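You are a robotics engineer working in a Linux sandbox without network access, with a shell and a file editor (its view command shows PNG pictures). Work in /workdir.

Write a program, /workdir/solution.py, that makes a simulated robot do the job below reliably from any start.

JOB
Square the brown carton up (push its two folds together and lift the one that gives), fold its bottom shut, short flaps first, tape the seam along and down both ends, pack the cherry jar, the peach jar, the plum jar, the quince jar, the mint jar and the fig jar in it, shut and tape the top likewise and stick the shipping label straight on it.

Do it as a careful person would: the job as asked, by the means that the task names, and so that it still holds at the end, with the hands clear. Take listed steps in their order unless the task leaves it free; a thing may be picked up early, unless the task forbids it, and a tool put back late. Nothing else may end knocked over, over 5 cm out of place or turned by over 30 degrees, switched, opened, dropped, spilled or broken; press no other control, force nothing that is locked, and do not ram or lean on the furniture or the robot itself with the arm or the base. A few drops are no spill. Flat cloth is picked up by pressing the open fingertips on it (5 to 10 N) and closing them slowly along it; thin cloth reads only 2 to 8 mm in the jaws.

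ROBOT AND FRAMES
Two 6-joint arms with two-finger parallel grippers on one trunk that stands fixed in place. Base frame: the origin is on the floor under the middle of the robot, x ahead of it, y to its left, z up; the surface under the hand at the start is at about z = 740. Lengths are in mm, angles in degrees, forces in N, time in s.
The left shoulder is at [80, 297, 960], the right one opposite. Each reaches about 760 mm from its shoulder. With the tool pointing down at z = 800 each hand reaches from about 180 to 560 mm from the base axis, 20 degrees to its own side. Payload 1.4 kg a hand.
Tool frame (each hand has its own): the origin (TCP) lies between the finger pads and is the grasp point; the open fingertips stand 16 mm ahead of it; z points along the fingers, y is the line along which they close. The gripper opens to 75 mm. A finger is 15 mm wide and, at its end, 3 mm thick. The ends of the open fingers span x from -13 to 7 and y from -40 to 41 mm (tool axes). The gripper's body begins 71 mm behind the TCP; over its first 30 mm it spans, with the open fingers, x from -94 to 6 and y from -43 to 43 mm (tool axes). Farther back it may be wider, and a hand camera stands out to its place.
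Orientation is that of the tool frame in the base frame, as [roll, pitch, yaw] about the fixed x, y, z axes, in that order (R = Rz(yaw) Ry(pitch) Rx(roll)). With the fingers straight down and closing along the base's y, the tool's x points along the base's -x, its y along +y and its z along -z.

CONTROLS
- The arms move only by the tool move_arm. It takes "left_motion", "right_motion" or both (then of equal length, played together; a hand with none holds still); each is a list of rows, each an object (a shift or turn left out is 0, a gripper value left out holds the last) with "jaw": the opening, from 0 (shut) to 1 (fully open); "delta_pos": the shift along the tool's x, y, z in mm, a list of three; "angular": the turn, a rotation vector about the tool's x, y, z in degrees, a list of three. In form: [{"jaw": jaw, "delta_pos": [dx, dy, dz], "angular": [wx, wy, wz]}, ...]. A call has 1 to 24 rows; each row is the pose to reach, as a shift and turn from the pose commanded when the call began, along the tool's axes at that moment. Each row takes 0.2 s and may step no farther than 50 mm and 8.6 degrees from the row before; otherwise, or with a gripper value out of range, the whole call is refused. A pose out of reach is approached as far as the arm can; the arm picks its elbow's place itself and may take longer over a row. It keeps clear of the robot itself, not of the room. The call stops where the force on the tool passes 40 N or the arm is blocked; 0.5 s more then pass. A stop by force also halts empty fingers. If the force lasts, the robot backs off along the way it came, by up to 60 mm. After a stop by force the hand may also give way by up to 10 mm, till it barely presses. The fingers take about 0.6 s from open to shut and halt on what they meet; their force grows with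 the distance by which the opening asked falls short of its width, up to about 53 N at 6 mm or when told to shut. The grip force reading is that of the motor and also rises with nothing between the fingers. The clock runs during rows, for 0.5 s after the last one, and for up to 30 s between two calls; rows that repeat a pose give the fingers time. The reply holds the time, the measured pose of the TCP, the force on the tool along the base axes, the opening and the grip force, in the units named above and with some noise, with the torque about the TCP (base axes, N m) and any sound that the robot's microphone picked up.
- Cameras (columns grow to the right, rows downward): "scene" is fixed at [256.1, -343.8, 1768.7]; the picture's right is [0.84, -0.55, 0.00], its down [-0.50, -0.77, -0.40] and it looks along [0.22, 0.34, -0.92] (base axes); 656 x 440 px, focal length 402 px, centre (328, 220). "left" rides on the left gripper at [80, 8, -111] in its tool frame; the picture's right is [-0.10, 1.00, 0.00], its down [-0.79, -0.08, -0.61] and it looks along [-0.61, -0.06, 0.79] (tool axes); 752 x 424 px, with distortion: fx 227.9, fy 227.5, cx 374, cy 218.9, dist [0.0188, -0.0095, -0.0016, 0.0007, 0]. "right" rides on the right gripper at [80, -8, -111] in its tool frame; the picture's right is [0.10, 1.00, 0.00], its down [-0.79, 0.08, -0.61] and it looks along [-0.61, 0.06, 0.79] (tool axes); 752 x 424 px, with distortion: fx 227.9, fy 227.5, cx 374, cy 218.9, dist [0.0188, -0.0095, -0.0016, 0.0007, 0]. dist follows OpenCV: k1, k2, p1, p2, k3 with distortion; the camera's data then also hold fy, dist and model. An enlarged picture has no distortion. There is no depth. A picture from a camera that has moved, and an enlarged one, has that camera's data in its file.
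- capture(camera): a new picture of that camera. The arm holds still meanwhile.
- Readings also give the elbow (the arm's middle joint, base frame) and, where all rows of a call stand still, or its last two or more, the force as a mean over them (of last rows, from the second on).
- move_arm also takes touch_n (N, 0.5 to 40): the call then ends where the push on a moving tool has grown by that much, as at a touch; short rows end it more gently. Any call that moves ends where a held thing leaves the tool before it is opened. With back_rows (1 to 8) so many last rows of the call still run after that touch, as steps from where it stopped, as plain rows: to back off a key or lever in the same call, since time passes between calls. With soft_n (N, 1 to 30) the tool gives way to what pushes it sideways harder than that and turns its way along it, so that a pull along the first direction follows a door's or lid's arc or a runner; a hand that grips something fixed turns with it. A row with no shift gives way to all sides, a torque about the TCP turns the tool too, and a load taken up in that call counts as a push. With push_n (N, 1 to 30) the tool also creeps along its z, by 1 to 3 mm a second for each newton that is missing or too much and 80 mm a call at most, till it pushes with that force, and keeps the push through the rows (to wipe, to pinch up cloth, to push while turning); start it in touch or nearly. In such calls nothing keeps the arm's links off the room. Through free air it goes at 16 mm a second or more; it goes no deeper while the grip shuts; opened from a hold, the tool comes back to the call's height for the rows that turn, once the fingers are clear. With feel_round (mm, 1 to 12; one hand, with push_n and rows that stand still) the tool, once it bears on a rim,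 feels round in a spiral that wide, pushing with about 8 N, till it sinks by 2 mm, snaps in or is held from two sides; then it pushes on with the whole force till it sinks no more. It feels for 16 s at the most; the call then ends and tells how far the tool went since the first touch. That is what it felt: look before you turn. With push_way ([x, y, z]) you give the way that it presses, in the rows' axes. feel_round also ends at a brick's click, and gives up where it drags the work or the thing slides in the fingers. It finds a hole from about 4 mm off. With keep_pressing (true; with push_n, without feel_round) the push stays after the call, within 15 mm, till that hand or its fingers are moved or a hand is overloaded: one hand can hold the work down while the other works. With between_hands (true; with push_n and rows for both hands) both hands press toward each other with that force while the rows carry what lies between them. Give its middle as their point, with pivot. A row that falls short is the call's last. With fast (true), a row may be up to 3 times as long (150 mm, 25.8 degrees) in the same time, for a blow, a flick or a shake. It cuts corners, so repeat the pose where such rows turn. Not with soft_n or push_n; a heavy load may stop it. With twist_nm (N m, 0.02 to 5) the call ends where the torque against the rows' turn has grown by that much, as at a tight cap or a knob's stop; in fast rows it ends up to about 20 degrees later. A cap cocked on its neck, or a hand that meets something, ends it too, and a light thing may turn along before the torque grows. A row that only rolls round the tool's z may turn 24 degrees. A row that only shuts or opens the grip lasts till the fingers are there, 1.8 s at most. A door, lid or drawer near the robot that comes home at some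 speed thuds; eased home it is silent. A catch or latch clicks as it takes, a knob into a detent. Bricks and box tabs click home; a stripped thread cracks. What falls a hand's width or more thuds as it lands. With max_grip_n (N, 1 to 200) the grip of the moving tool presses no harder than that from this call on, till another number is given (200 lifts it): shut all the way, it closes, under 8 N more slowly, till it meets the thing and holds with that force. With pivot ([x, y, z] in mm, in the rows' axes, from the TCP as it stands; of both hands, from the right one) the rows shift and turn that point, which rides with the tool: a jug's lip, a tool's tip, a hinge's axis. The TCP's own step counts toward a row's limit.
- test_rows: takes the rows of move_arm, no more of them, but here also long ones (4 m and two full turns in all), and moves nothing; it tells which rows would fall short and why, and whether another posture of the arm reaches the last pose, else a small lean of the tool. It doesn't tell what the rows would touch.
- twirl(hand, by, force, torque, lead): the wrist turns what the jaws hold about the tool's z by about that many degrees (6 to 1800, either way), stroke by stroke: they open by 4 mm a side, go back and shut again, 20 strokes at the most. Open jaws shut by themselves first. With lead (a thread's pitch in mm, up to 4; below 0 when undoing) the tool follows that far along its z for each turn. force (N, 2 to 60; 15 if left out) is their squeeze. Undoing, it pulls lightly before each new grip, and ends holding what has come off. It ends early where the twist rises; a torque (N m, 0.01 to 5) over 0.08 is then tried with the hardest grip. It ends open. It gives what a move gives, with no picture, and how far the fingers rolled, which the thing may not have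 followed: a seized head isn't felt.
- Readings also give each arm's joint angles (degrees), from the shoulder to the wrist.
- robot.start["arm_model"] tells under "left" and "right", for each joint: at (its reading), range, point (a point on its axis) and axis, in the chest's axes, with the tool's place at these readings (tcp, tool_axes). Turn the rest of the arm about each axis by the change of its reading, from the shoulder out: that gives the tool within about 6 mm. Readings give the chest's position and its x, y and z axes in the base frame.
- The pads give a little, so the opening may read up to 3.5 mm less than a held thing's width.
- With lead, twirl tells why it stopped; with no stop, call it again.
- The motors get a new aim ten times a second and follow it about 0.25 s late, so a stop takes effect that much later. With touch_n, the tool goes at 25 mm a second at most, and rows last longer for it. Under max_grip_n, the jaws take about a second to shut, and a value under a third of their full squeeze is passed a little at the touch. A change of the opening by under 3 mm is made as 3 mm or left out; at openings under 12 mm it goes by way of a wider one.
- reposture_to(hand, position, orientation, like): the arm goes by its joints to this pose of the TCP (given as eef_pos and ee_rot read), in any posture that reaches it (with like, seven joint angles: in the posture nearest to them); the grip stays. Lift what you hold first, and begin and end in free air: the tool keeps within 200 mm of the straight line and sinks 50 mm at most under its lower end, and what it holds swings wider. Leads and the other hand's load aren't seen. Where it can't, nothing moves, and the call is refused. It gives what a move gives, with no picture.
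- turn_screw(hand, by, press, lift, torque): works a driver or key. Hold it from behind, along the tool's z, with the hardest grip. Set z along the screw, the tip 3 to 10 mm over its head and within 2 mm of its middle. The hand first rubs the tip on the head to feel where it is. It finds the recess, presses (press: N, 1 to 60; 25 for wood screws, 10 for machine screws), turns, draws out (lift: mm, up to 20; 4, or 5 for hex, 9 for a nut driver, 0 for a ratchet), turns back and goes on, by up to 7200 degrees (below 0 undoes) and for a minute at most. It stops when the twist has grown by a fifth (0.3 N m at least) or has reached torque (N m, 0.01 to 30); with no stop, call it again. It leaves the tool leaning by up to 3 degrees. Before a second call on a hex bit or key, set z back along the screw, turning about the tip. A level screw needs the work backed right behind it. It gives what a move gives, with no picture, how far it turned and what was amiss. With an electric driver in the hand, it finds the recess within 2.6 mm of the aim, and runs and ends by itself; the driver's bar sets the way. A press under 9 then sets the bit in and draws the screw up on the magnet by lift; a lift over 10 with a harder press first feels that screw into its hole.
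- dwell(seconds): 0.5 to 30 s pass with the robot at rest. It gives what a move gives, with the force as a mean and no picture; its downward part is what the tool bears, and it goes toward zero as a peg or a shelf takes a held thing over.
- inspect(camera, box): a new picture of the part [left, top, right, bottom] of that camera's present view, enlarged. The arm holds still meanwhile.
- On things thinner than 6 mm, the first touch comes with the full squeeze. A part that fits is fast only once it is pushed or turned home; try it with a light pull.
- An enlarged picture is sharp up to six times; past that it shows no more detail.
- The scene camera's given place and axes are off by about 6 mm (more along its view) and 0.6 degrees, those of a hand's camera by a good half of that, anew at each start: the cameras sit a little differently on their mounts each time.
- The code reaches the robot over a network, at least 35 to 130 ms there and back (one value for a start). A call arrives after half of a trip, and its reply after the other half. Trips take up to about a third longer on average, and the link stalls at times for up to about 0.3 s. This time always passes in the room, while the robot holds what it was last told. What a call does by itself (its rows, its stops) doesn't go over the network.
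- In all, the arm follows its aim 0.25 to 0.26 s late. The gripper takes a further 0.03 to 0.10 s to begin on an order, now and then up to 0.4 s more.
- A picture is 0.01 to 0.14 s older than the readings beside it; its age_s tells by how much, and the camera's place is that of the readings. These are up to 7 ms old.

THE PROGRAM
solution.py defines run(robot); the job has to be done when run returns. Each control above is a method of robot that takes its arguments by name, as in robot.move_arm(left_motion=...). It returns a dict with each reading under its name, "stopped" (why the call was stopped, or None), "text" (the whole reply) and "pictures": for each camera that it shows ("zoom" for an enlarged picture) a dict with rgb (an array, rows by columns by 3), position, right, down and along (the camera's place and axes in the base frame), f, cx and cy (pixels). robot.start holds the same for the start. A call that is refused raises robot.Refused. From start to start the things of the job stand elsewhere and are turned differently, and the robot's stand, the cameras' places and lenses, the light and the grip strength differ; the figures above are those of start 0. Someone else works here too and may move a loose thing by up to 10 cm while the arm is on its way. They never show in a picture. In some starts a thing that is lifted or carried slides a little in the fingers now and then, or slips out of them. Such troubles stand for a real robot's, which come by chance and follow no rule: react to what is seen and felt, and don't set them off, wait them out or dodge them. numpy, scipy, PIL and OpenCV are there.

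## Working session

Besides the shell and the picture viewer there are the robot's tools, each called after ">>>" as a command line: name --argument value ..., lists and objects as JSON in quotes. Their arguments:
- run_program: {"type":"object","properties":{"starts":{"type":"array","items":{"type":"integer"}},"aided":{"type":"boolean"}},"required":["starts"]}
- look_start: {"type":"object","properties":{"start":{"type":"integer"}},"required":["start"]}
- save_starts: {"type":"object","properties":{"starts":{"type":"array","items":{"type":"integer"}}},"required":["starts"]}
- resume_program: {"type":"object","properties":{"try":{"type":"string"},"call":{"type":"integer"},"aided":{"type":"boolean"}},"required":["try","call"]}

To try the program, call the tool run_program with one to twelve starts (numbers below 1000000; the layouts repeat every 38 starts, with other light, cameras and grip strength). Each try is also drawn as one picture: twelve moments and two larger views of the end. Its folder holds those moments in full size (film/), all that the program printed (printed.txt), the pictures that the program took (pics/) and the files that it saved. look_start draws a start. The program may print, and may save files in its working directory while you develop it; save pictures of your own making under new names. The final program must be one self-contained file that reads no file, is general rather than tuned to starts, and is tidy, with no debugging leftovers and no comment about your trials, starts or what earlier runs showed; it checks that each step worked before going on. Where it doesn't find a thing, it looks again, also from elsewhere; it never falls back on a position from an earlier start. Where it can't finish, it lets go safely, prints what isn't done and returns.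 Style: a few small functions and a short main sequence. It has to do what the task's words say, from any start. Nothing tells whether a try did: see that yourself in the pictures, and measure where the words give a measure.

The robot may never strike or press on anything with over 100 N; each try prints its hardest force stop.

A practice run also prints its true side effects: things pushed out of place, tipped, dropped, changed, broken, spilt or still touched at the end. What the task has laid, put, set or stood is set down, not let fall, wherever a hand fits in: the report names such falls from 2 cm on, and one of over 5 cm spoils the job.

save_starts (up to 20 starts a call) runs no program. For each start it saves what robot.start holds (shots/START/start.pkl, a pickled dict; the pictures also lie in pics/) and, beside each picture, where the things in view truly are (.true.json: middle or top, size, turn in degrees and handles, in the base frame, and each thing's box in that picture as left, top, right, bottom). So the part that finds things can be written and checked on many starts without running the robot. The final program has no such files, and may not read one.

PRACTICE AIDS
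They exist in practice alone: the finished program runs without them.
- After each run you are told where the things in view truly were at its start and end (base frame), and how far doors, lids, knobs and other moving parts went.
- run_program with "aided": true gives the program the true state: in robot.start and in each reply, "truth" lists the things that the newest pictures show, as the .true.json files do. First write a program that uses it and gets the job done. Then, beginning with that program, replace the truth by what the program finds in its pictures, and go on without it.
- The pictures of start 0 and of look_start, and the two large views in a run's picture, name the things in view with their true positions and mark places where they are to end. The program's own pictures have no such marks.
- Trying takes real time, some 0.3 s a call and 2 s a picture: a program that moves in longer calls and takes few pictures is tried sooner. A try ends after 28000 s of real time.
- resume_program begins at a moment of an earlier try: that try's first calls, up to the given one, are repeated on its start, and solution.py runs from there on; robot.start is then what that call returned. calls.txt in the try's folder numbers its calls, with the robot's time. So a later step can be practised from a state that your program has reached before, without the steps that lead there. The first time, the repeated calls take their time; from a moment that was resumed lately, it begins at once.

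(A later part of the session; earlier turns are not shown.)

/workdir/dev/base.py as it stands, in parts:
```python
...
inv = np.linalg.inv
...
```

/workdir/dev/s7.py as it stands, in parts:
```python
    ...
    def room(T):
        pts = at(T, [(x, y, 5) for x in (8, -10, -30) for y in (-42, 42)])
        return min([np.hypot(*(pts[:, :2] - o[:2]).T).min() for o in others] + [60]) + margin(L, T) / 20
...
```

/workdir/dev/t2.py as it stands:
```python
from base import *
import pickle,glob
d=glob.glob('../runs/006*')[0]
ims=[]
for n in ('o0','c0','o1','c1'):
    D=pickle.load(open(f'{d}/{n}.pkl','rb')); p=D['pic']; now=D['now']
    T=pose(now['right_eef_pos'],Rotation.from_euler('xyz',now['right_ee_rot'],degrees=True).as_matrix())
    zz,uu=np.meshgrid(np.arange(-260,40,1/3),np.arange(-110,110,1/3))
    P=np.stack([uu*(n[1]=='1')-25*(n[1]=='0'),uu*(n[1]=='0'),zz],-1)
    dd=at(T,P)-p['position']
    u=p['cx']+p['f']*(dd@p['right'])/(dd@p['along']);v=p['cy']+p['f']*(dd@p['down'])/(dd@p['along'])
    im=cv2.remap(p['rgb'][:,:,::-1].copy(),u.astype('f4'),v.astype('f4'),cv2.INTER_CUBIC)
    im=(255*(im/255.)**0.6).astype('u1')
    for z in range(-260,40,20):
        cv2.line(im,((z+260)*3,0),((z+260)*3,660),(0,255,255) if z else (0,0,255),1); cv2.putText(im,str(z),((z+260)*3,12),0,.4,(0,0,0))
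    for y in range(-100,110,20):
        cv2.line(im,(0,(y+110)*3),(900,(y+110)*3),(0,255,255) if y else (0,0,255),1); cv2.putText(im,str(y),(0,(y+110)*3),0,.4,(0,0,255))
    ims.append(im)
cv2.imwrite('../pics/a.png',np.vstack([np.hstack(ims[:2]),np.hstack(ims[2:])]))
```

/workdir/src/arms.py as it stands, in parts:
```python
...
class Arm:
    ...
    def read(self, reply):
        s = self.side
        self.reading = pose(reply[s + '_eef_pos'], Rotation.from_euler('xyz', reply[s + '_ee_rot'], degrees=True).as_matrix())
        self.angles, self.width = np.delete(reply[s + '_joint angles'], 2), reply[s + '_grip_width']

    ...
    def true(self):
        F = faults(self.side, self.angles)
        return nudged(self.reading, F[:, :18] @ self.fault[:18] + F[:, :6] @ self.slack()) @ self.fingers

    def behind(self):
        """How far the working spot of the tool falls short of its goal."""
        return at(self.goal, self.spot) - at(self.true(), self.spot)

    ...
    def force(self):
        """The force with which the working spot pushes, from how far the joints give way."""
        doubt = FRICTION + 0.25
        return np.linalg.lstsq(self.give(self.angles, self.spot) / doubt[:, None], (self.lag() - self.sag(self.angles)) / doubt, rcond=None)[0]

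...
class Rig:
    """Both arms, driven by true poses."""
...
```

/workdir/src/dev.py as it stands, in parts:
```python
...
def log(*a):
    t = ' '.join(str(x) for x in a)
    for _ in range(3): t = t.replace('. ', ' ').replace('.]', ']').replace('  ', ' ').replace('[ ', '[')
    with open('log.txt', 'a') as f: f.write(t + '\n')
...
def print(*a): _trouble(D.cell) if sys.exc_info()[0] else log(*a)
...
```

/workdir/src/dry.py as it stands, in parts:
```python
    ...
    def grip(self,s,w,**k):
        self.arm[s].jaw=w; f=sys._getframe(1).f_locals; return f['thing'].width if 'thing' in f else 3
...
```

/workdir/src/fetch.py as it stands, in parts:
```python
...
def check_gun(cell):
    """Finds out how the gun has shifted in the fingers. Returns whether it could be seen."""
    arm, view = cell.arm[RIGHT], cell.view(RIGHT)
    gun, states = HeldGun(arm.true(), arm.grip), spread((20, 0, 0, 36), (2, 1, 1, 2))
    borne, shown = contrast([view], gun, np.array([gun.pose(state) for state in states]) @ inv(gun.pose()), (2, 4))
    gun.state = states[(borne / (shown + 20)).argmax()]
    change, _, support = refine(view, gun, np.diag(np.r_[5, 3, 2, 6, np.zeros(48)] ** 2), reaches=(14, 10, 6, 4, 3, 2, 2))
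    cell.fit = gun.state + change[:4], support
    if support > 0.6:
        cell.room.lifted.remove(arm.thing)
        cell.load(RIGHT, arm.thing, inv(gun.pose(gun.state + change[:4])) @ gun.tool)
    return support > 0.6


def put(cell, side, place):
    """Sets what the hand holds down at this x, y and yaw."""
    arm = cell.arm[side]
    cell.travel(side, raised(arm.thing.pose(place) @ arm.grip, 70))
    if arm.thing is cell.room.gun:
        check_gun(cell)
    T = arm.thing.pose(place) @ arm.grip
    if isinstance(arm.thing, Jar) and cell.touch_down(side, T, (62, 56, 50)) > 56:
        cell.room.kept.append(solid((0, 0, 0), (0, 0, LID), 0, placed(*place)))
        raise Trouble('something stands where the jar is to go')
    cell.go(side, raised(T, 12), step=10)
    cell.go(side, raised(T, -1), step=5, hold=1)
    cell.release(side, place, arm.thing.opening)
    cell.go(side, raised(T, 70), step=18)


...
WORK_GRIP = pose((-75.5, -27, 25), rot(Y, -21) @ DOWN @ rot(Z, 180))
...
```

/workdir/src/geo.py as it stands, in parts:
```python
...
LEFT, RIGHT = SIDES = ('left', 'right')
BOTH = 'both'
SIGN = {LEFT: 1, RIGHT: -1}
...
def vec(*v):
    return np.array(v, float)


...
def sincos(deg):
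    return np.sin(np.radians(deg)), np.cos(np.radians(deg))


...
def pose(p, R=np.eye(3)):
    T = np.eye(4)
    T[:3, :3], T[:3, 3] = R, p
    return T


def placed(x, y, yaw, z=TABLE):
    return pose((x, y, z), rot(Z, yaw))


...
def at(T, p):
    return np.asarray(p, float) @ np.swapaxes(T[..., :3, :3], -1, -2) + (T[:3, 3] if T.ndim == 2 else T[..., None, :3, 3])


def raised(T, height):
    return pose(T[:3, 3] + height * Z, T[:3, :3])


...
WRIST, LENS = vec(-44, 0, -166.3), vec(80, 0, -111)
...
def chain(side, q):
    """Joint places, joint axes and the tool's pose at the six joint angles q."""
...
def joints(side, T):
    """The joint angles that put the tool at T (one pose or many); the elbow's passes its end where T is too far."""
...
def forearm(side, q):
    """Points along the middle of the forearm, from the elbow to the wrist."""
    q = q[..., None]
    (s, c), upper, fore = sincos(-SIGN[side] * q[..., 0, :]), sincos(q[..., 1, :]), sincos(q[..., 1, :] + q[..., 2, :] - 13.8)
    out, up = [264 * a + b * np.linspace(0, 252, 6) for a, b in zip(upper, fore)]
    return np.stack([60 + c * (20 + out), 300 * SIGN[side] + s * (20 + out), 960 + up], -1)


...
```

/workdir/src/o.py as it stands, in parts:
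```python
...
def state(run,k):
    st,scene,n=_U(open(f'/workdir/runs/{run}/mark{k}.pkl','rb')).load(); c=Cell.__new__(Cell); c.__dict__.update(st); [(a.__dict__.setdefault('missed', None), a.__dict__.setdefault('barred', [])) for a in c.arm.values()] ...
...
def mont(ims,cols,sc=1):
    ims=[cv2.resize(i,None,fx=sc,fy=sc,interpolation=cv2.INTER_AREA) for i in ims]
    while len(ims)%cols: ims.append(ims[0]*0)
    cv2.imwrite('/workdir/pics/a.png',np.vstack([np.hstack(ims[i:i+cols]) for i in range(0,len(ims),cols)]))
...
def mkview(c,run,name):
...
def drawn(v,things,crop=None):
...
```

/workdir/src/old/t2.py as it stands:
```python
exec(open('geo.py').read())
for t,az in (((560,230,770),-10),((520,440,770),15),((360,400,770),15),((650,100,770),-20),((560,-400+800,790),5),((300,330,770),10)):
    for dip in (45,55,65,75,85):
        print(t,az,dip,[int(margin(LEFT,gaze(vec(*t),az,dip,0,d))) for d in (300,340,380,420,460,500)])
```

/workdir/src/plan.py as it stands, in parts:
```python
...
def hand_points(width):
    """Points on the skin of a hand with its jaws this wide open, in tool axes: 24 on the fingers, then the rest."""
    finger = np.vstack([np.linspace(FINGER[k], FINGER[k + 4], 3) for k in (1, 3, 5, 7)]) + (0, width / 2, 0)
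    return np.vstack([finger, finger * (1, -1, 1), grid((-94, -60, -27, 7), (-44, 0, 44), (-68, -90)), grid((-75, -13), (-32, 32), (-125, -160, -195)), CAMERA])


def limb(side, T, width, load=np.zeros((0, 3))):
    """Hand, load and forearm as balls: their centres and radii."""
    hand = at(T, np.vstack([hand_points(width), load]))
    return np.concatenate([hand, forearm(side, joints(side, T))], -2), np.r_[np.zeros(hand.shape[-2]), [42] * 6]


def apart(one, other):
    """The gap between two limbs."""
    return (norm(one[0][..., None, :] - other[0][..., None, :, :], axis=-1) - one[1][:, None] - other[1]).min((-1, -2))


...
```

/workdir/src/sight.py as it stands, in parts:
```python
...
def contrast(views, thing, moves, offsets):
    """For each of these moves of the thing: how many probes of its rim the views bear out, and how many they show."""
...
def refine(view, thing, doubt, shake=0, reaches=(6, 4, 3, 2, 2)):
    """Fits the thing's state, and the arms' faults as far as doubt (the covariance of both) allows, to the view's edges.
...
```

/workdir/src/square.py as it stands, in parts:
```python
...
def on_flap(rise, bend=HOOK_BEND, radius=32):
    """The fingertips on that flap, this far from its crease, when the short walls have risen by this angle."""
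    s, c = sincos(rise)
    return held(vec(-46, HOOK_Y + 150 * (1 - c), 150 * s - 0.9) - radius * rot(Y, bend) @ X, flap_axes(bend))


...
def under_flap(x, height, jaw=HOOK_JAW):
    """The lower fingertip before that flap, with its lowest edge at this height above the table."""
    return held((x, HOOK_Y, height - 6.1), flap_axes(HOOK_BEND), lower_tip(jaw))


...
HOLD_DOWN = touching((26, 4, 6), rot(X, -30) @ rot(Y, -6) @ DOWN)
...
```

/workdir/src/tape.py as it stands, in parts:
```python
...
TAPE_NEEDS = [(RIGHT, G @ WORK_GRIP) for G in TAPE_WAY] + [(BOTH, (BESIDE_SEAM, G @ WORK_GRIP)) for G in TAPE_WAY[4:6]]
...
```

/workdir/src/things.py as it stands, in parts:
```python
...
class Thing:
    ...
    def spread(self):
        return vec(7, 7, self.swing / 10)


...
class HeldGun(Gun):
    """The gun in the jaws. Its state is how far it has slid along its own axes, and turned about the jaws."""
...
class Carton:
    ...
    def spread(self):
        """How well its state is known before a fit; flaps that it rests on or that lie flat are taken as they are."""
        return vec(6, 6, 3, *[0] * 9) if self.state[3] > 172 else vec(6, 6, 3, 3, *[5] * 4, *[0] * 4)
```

View /workdir/pics/a.png

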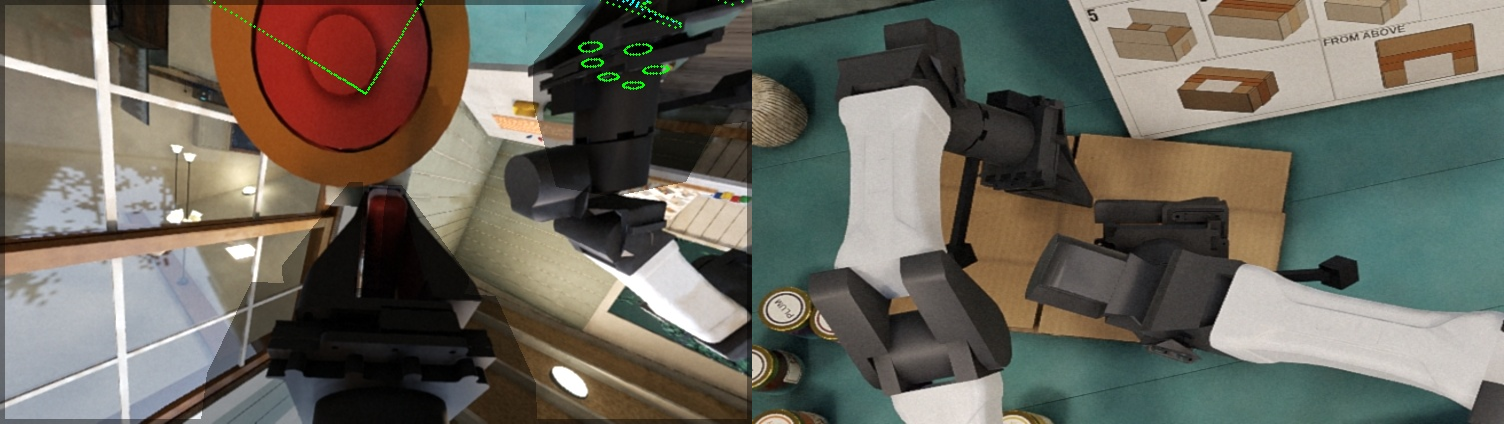

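```bash
cd /workdir/src; ./e <<'E'
fn('plan.py','limb','''def limb(side, T, width, load=np.zeros((0, 3))):
    """Hand, load, forearm and the motor that stands out from the wrist as balls: their centres and radii."""
    hand, q = at(T, np.vstack([hand_points(width), load])), joints(side, T)
    (s, c), (up, back) = sincos(-SIGN[side] * q[..., :1]), sincos(q[..., 1:4].sum(-1, keepdims=True))
    motor = at(T, [WRIST]) + 62 * np.stack([-back * c, -back * s, up], -1)
    return np.concatenate([hand, forearm(side, q), motor], -2), np.r_[np.zeros(hand.shape[-2]), [42] * 6, 32]
''')
E
cat > /tmp/t9.py <<'E'
from o import *
L=chain(LEFT,vec(1.9,72.9,35,76.7,61.1,-17))[2]; R=chain(RIGHT,vec(58.3,44.2,64.5,42.6,120.4,-24.1))[2]
a,b=limb(LEFT,L,0),limb(RIGHT,R,56); P,A,_=chain(RIGHT,vec(58.3,44.2,64.5,42.6,120.4,-24.1)); print(b[0][-1],P[4]-62*A[4])
d=norm(a[0][:,None]-b[0][None],axis=-1)-a[1][:,None]-b[1]; print(apart(a,b),np.unravel_index(d.argmin(),d.shape),d.shape,d[:,:-1].min())
for st in [(494,216,-21),(474,-119,19),(415,-56,-11),(440,-40,0),(392,85,0),(460,100,-15)]:
    F=placed(*st,746.1); print(st,[round(apart(limb(LEFT,F@HOLD_DOWN,0),limb(RIGHT,F@T,0))) for T in (under_flap(-145,0),under_flap(-145,40),on_flap(2))],[round(apart(limb(LEFT,raised(F@HOLD_DOWN,30),0),limb(RIGHT,F@T,56))) for T in (under_flap(-140,40),)])
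F=placed(462,-40,-38,861); print([round(apart(limb(LEFT,F@A,0),limb(RIGHT,F@B,0))) for s,(A,B) in [n for n in TAPE_NEEDS if n[0]==BOTH]])
F=placed(494,216,-21,746.1); T=F@under_flap(-140,40); print(T[:3,3],joints(RIGHT,T))
E
python3 -c "exec(open('/tmp/t9.py').read())"
```

```text
[ 346.5  163.9 1092.4] [ 346.5  163.9 1092.4]
65.09619443073956 (np.int64(68), np.int64(74)) (75, 75) 74.2948667157353
(494, 216, -21) [85, 59, 55] [59]
(474, -119, 19) [104, 103, 70] [87]
(415, -56, -11) [104, 103, 70] [87]
(440, -40, 0) [104, 103, 70] [87]
(392, 85, 0) [104, 103, 70] [87]
(460, 100, -15) [104, 103, 70] [87]
[70, 63]
[342.1 189.2 814.7] [ 73.1  66.2  54.1  32.1 135.6 -17.5]
```

```bash
cd /workdir/src; ./e <<'E'
sub('plan.py','[42] * 6, 32]','70, [42] * 5, 32]')
E
cat > /tmp/t10.py <<'E'
exec(open('/tmp/t2.py').read())
run='103_start13'; c=state(run,6); a=c.arm[RIGHT]
names=[f.split('/')[-1][:-5] for f in sorted(glob.glob(f'/workdir/runs/{run}/pics/*right.json'))]
ims=[]
for n in names:
    im=cv2.imread(f'/workdir/runs/{run}/pics/{n}.png'); r=im[:150,250:450].astype(float)
    if ((r[...,2]>2*r[...,1])&(r[...,2]>60)).mean()>.4:
        v=mkview(c,run,n); v.arm.width=21.8; a.reading=a.told; gun=HeldGun(a.true(),WORK_GRIP); states=spread((20,0,0,36),(2,1,1,2))
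        borne, shown = contrast([v], gun, np.array([gun.pose(s) for s in states]) @ inv(gun.pose()), (2, 4))
        gun.state = states[(borne / (shown + 20)).argmax()]; s0=gun.state
        ch,_,sup=refine(v, gun, np.diag(np.r_[5, 3, 2, 6, np.zeros(48)] ** 2), reaches=(14, 10, 6, 4, 3, 2, 2)); gun.state=gun.state+ch[:4]
        print(n,s0,gun.state,sup,(borne / (shown + 20)).max().round(2)); ims.append(cv2.resize(drawn(v,[gun])[:190,200:500],None,fx=1.7,fy=1.7))
mont(ims,3)
E
python3 -c "exec(open('/tmp/t10.py').read())"
```

```text
342_right [-2.  0.  0. -4.] [-3.9 -3.2 -1.8  3.3] 0.875 0.39
347_right [ 0.  0.  0. -6.] [-3.7 -3.2 -2.   3.1] 0.9166666666666666 0.39
356_right [-6.  0.  0. 10.] [-4.2 -3.5 -0.9  3.9] 1.0 0.44
373_right [ 0.  0.  0. 10.] [ 1.2 -3.2 -1.5  7.7] 0.9565217391304348 0.38
378_right [-2.  0.  0. 16.] [ 0.8 -3.2 -1.   8.2] 0.9565217391304348 0.38
407_right [ 0.  0.  0. 16.] [ 1.4 -3.9 -1.1  7.9] 1.0 0.44
768_right [-4.  0.  0.  6.] [-2.3 -3.  -0.5  2.1] 0.9565217391304348 0.4
773_right [-2.  0.  0.  2.] [-2.1 -3.1 -0.8  1.8] 1.0 0.39
802_right [-4.  0.  0. 10.] [-1.9 -3.9 -0.   2.3] 1.0 0.42
```

View /workdir/pics/a.png

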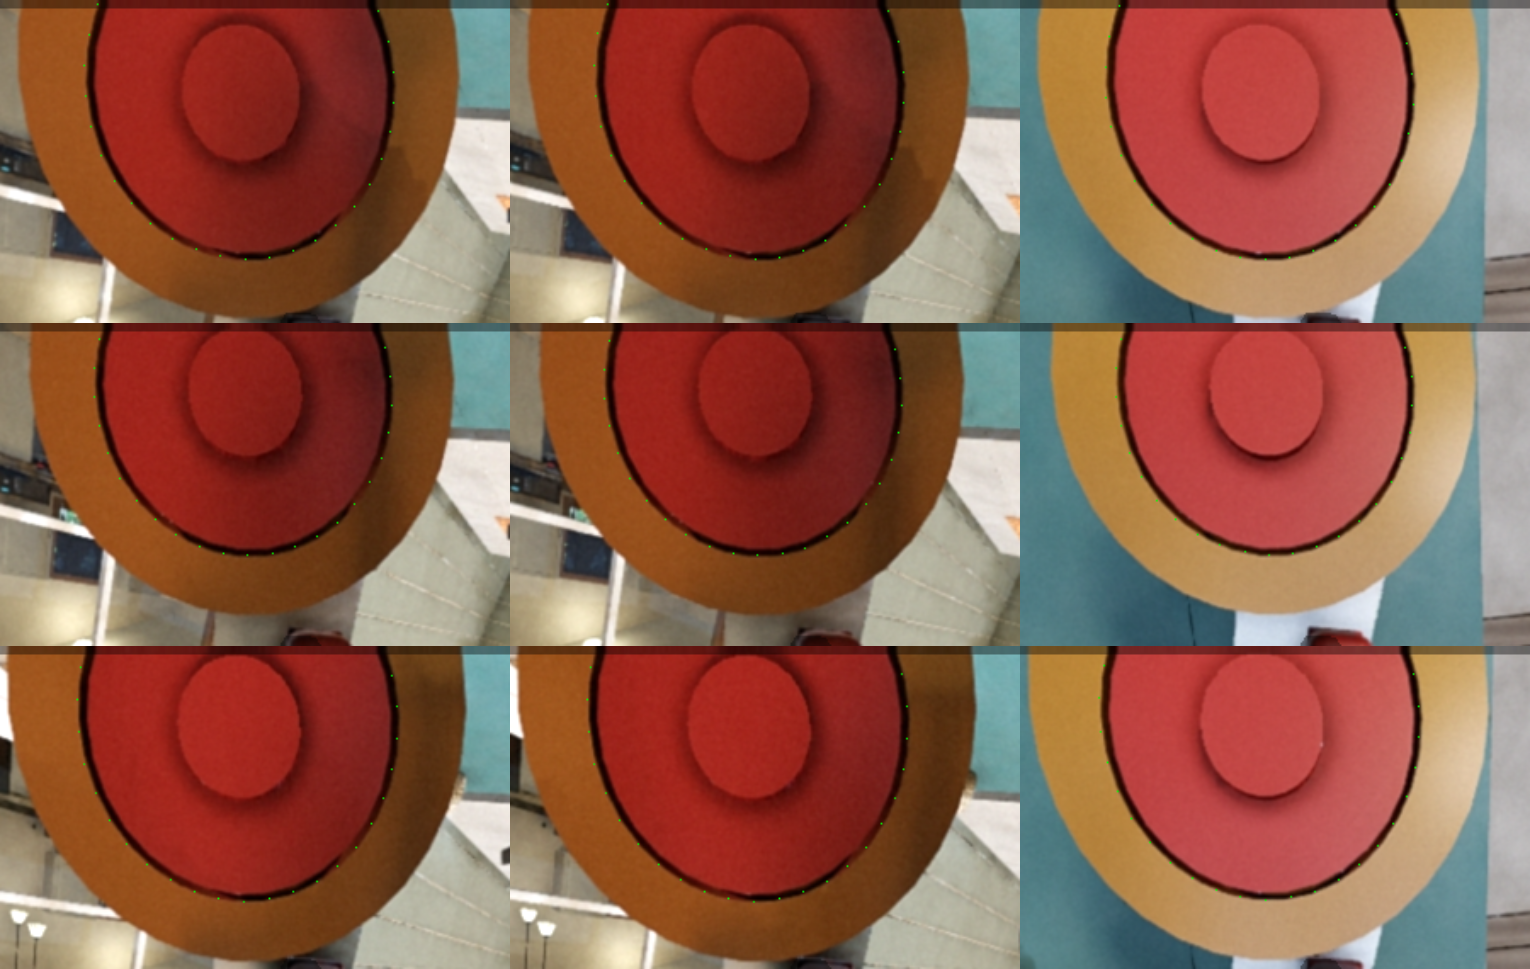

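```bash
cd /workdir/src; ./e <<'E'
sub('fetch.py','    if support > 0.6:\n','    if support > 0.4:\n')
sub('fetch.py','return support > 0.6','return support > 0.4')
sub('fetch.py','    if arm.thing is cell.room.gun:\n','    if arm.thing is cell.room.gun and arm.grip[0, 0] > 0:\n')
E
cat >> w.py <<'E'
_td = Rig.touch_down
def _t(self, side, T, heights):
    r = _td(self, side, T, heights); by = traceback.extract_stack()[-2].name
    if by != 'put': log('   touch', by, round(r, 1), 'off', self.arm[side].behind()[2].round(1), 'P', self.arm[side].force()[2].round())
    return r
Rig.touch_down = _t
E
cat pack.py; (OMP_NUM_THREADS=1 OPENBLAS_NUM_THREADS=1 timeout 560 python3 dry.py 1 22 19 18 20 26 12 28 7 2>&1 | cut -c1-250)
```

```text
# ---------------------------------------------------------------- packing

SLOTS = [(row, end) for row in (1, -1) for end in (1, -1, 0)]


def into_slot(row, end, up=0, back=0):
    """The tool with a jar in a slot. A jar at an end goes in leaning, so that the hand clears the short flap, and rocks upright."""
    return pose((end * (45 - back), 39 * row, up - 39.7 - 4 * (end == 0)), rot(Y, -15 * end)) @ pose((25 * end, 0, 55), frame(-Z, row * Y))


def way_in(row, end):
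    over = [pose((35 * end, 39 * row, height), rot(Y, -lean) @ frame(-Z, row * Y)) for height, lean in ((192, 14), (115, 4 + 6 * end))]
    return over + [into_slot(row, end, 25, 12), into_slot(row, end, 8)]


PACK_NEEDS = [(LEFT, T) for slot in SLOTS for T in way_in(*slot)]


def pack_jar(cell, row, end):
    """Fills a slot with the handiest jar; if none can be taken from above, one is stood somewhere better instead."""
    F, room = bring(cell, PACK_NEEDS, enough=2 if cell.room.packed else 7), cell.room
    eases = {jar: jar_grip(cell, LEFT, jar, (0,))[1] for jar in room.jars if not jar.lying}
    if max(eases.values(), default=-9) < -3:
        return move_jar(cell, room.jars)
    jar = max(eases, key=lambda jar: min(eases[jar], 9) - jar.state[1] / 200)
    take(cell, LEFT, jar, lambda: jar_grip(cell, LEFT, jar, (0,))[0])
    way = [F @ T for T in way_in(row, end)]
    cell.travel(LEFT, way[0])
    confirm(cell)
    cell.go(LEFT, *way[1:], step=15)
    cell.go(LEFT, F @ into_slot(row, end, -1), step=4)
    cell.release(LEFT, (*at(F, (70 * end, 39 * row, 0))[:2], 0), 73 if end else 57)
    room.jars.remove(jar)
    room.packed.append(jar)
    cell.go(LEFT, F @ into_slot(row, end, 30), step=10)
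    cell.go(LEFT, F @ into_slot(row, end, 45, 15), way[1], way[0])
    see_carton(cell)


def pack_jars(cell):
    while cell.room.jars:
        pack_jar(cell, *SLOTS[len(cell.room.packed)])


# ---------------------------------------------------------------- labelling

SKEWS = (-60, -45, -30, -15, -1, 1, 15, 30, 45)
LABEL_PLACES = [placed(0, y, yaw, TOP) for y in (-38, 38) for yaw in (0, 180)]


def nip(x, z, skew, pitch=30):
    """The fingertips here, to hold the label's end by its faces. They point along x, turned by skew and down by pitch, with their broad backs trailing."""
    return held((x, 0, z), rot(Y, pitch) @ rot(Z, skew) @ frame(X, -np.sign(skew) * Y))


def peeling(skew, pitch):
    """The way under the label's free end, up to where that is pinched, and on till the label is off its feeder."""
    s, c = sincos(pitch)
    stops = (20 * s - 78, 20 * c + 58), (20 * s - 47.5, 20 * c + 56), (-19 - 20.8 * c, 75 + 20.8 * s), (-34, 115), (-32, 155), (-45, 200)
    return np.array([nip(x, z, skew, pitch) for x, z in stops])


def laying(skew):
    """The way that lays the drooping label down from its far end on, and then leaves it."""
    return np.array([nip(x, z, skew) for x, z in ((0, 90), (-6, 68), (-22, 45), (-31, 28), (-39, 6), (-41, 12), (-53, 18), (-76, 26), (-78, 70))])


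def dab(place, x, height=0):
    return touching(place[:3, 3] + (x, 0, height), rot(X, 20) @ rot(Y, -25) @ DOWN)


def label_needs(place, skew):
    return [*place @ laying(skew)[::2], dab(place, 38), dab(place, -38)]


def plan_label(cell):
    """How to take the label and where to lay it: skew, pitch and place. What spares moving the carton comes first."""
    label, carton, plans = cell.room.label, cell.room.carton, []
    for skew in SKEWS:
        steep, taking = cell.easiest(RIGHT, [label.pose() @ peeling(skew, pitch) for pitch in (30, 45)], [label], 40, vec(0, 2), 8)
        k, giving = cell.easiest(RIGHT, level(carton) @ np.array([label_needs(place, skew) for place in LABEL_PLACES]), [carton], 0, np.arange(4) / 2, 8)
        plans.append((merit(min(taking, max(giving, giving / 50 - 3)), 8) - steep - abs(abs(skew) - 30) / 30, skew, 30 + 15 * steep, LABEL_PLACES[k]))
    return max(plans, key=lambda plan: plan[0])[1:]


def peel_label(cell, skew, pitch):
    label = cell.room.label
    if not refind([cell.look(RIGHT, at(label.pose(), (0, 0, 75)), 260)], label):
        raise Trouble('the label is not on its feeder')
    way = label.pose() @ peeling(skew, pitch)
    cell.travel(RIGHT, way[0], jaw=40)
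    cell.go(RIGHT, way[1], step=8)
    cell.go(RIGHT, way[2], step=4)
    cell.grip(RIGHT, 0)
    cell.go(RIGHT, way[3], step=5)
    cell.go(RIGHT, *way[4:], step=10)


def stick_label(cell):
    cell.room.kept = cell.room.gun_home.solids()
    skew, pitch, place = plan_label(cell)
    F = bring(cell, [(RIGHT, T) for T in label_needs(place, skew)], enough=2)
    peel_label(cell, skew, pitch)
    way = F @ place @ laying(skew)
    cell.go(RIGHT, *sweep(RIGHT, cell.goal(RIGHT), raised(way[0], 30)), way[0])
    cell.go(RIGHT, *way[1:5], step=4)
    cell.go(RIGHT, way[5], jaw=12, hold=2)
    cell.go(RIGHT, *way[6:8], step=4)
    cell.go(RIGHT, way[8], step=15)
    cell.travel(RIGHT, F @ dab(place, 38, 40), jaw=0)
    for x in (38, 0, -38):
        cell.press({RIGHT: [F @ dab(place, x, 20), F @ dab(place, x)]}, {RIGHT: -10 * Z})
        cell.lift(20, RIGHT)
    cell.rest()
Traceback (most recent call last):
  File "/workdir/src/dry.py", line 42, in <module>
    for line in p.imap(one,[(runs[s],seed+s) for s in pick]): print(line,flush=True)
                             ~~~~^^^
KeyError: 28
```

```bash
cd /workdir/src; ls -d ../runs/*/mark1.pkl | sed 's/.*start//; s/\/.*//' | sort -n | uniq | tr '\n' ' '; echo; (OMP_NUM_THREADS=1 OPENBLAS_NUM_THREADS=1 timeout 560 python3 dry.py 1 22 19 18 20 12 7 2>&1 | cut -c1-250)
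```

```text
0 1 2 3 4 5 6 7 8 9 10 11 12 13 14 15 16 17 18 19 20 21 22 23 24 26 31 32 35 36 
 22 18s 3d4 3d4 FAIL square_up: the right hand has no free way travel<hook_flap<square_up | 
 19 107s 3d9 4c18 5c7 7h19 7h10 7h10 8c18 9c13 10c7 10c7 | peel_labelr:-2
 18 138s 3d14 4c19 5c9 7h18 7h10 7h18 7h14 8c19 9c13 10c7 12h15 | 
 20 20s 3d-1 3d-0 FAIL square_up: the right hand has no free way travel<hook_flap<square_up | 
 12 121s 3d11 4c19 5c9 7h18 7h10 7h14 8c19 9c13 10c7 | peel_labelr:2
  7 108s 3d13 4c18 5c9 7h18 7h10 7h14 8c19 9c13 10c7 | 
```

```bash
cd /workdir/src; ls -la; wc -l *.py
```

```text
total 260
drwxr-xr-x 3 agent agent  4096 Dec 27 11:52 .
drwxr-xr-x 8 agent agent  4096 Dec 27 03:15 ..
-rw-r--r-- 1 agent agent   942 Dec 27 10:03 a1.py
-rw-r--r-- 1 agent agent  1097 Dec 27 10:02 a2.py
-rw-r--r-- 1 agent agent   983 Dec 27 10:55 a3.py
-rw-r--r-- 1 agent agent  8854 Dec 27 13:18 arms.py
-rwxr-xr-x 1 agent agent   857 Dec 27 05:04 b.py
-rw-r--r-- 1 agent agent  7117 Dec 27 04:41 cal.pkl
-rw-r--r-- 1 agent agent  8733 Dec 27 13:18 dev.py
-rw-r--r-- 1 agent agent  2776 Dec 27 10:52 dry.py
-rwxr-xr-x 1 agent agent    90 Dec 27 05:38 e
-rw-r--r-- 1 agent agent   618 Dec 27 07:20 ed.py
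-rw-r--r-- 1 agent agent  9368 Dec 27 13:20 fetch.py
-rw-r--r-- 1 agent agent  6580 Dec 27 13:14 fold.py
-rw-r--r-- 1 agent agent  7709 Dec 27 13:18 geo.py
-rwxr-xr-x 1 agent agent   128 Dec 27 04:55 l.sh
-rwxr-xr-x 1 agent agent   549 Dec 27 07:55 l2.sh
-rwxr-xr-x 1 agent agent   717 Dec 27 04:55 m.py
-rw-r--r-- 1 agent agent  2674 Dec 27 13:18 main.py
-rw-r--r-- 1 agent agent  3409 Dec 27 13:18 o.py
drwxr-xr-x 2 agent agent  4096 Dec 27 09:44 old
-rw-r--r-- 1 agent agent  5108 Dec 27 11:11 pack.py
-rw-r--r-- 1 agent agent  7958 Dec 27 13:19 plan.py
-rw-r--r-- 1 agent agent  8846 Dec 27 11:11 room.py
-rw-r--r-- 1 agent agent 11216 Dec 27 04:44 rooms.pkl
-rw-r--r-- 1 agent agent  9145 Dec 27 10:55 shift.py
-rw-r--r-- 1 agent agent 11120 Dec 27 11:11 sight.py
-rw-r--r-- 1 agent agent  7359 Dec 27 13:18 square.py
-rw-r--r-- 1 agent agent  5516 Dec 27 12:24 survey.py
-rw-r--r-- 1 agent agent  4207 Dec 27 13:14 tape.py
-rw-r--r-- 1 agent agent  6651 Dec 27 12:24 things.py
-rwxr-xr-x 1 agent agent   691 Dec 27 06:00 v.py
-rw-r--r-- 1 agent agent  1789 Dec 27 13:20 w.py
-rw-r--r-- 1 agent agent   917 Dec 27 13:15 x1.py
-rw-r--r-- 1 agent agent  1519 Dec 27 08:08 x2.py
-rw-r--r-- 1 agent agent   516 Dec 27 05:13 x3.py
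-rw-r--r-- 1 agent agent   187 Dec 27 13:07 x4.py
-rw-r--r-- 1 agent agent  1349 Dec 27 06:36 x5.py
-rw-r--r-- 1 agent agent  1174 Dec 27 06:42 x6.py
-rw-r--r-- 1 agent agent  2174 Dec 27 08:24 x7.py
-rw-r--r-- 1 agent agent  1367 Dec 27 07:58 x8.py
-rw-r--r-- 1 agent agent  1585 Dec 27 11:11 x9.py
    12 a1.py
    19 a2.py
    14 a3.py
   175 arms.py
    14 b.py
   117 dev.py
    42 dry.py
    10 ed.py
   191 fetch.py
   145 fold.py
   197 geo.py
     9 m.py
    68 main.py
    46 o.py
   116 pack.py
   147 plan.py
   160 room.py
   185 shift.py
   199 sight.py
   153 square.py
   115 survey.py
    90 tape.py
   154 things.py
     8 v.py
    34 w.py
    15 x1.py
    22 x2.py
    10 x3.py
     4 x4.py
    28 x5.py
    17 x6.py
    32 x7.py
    22 x8.py
    23 x9.py
  2593 total
```

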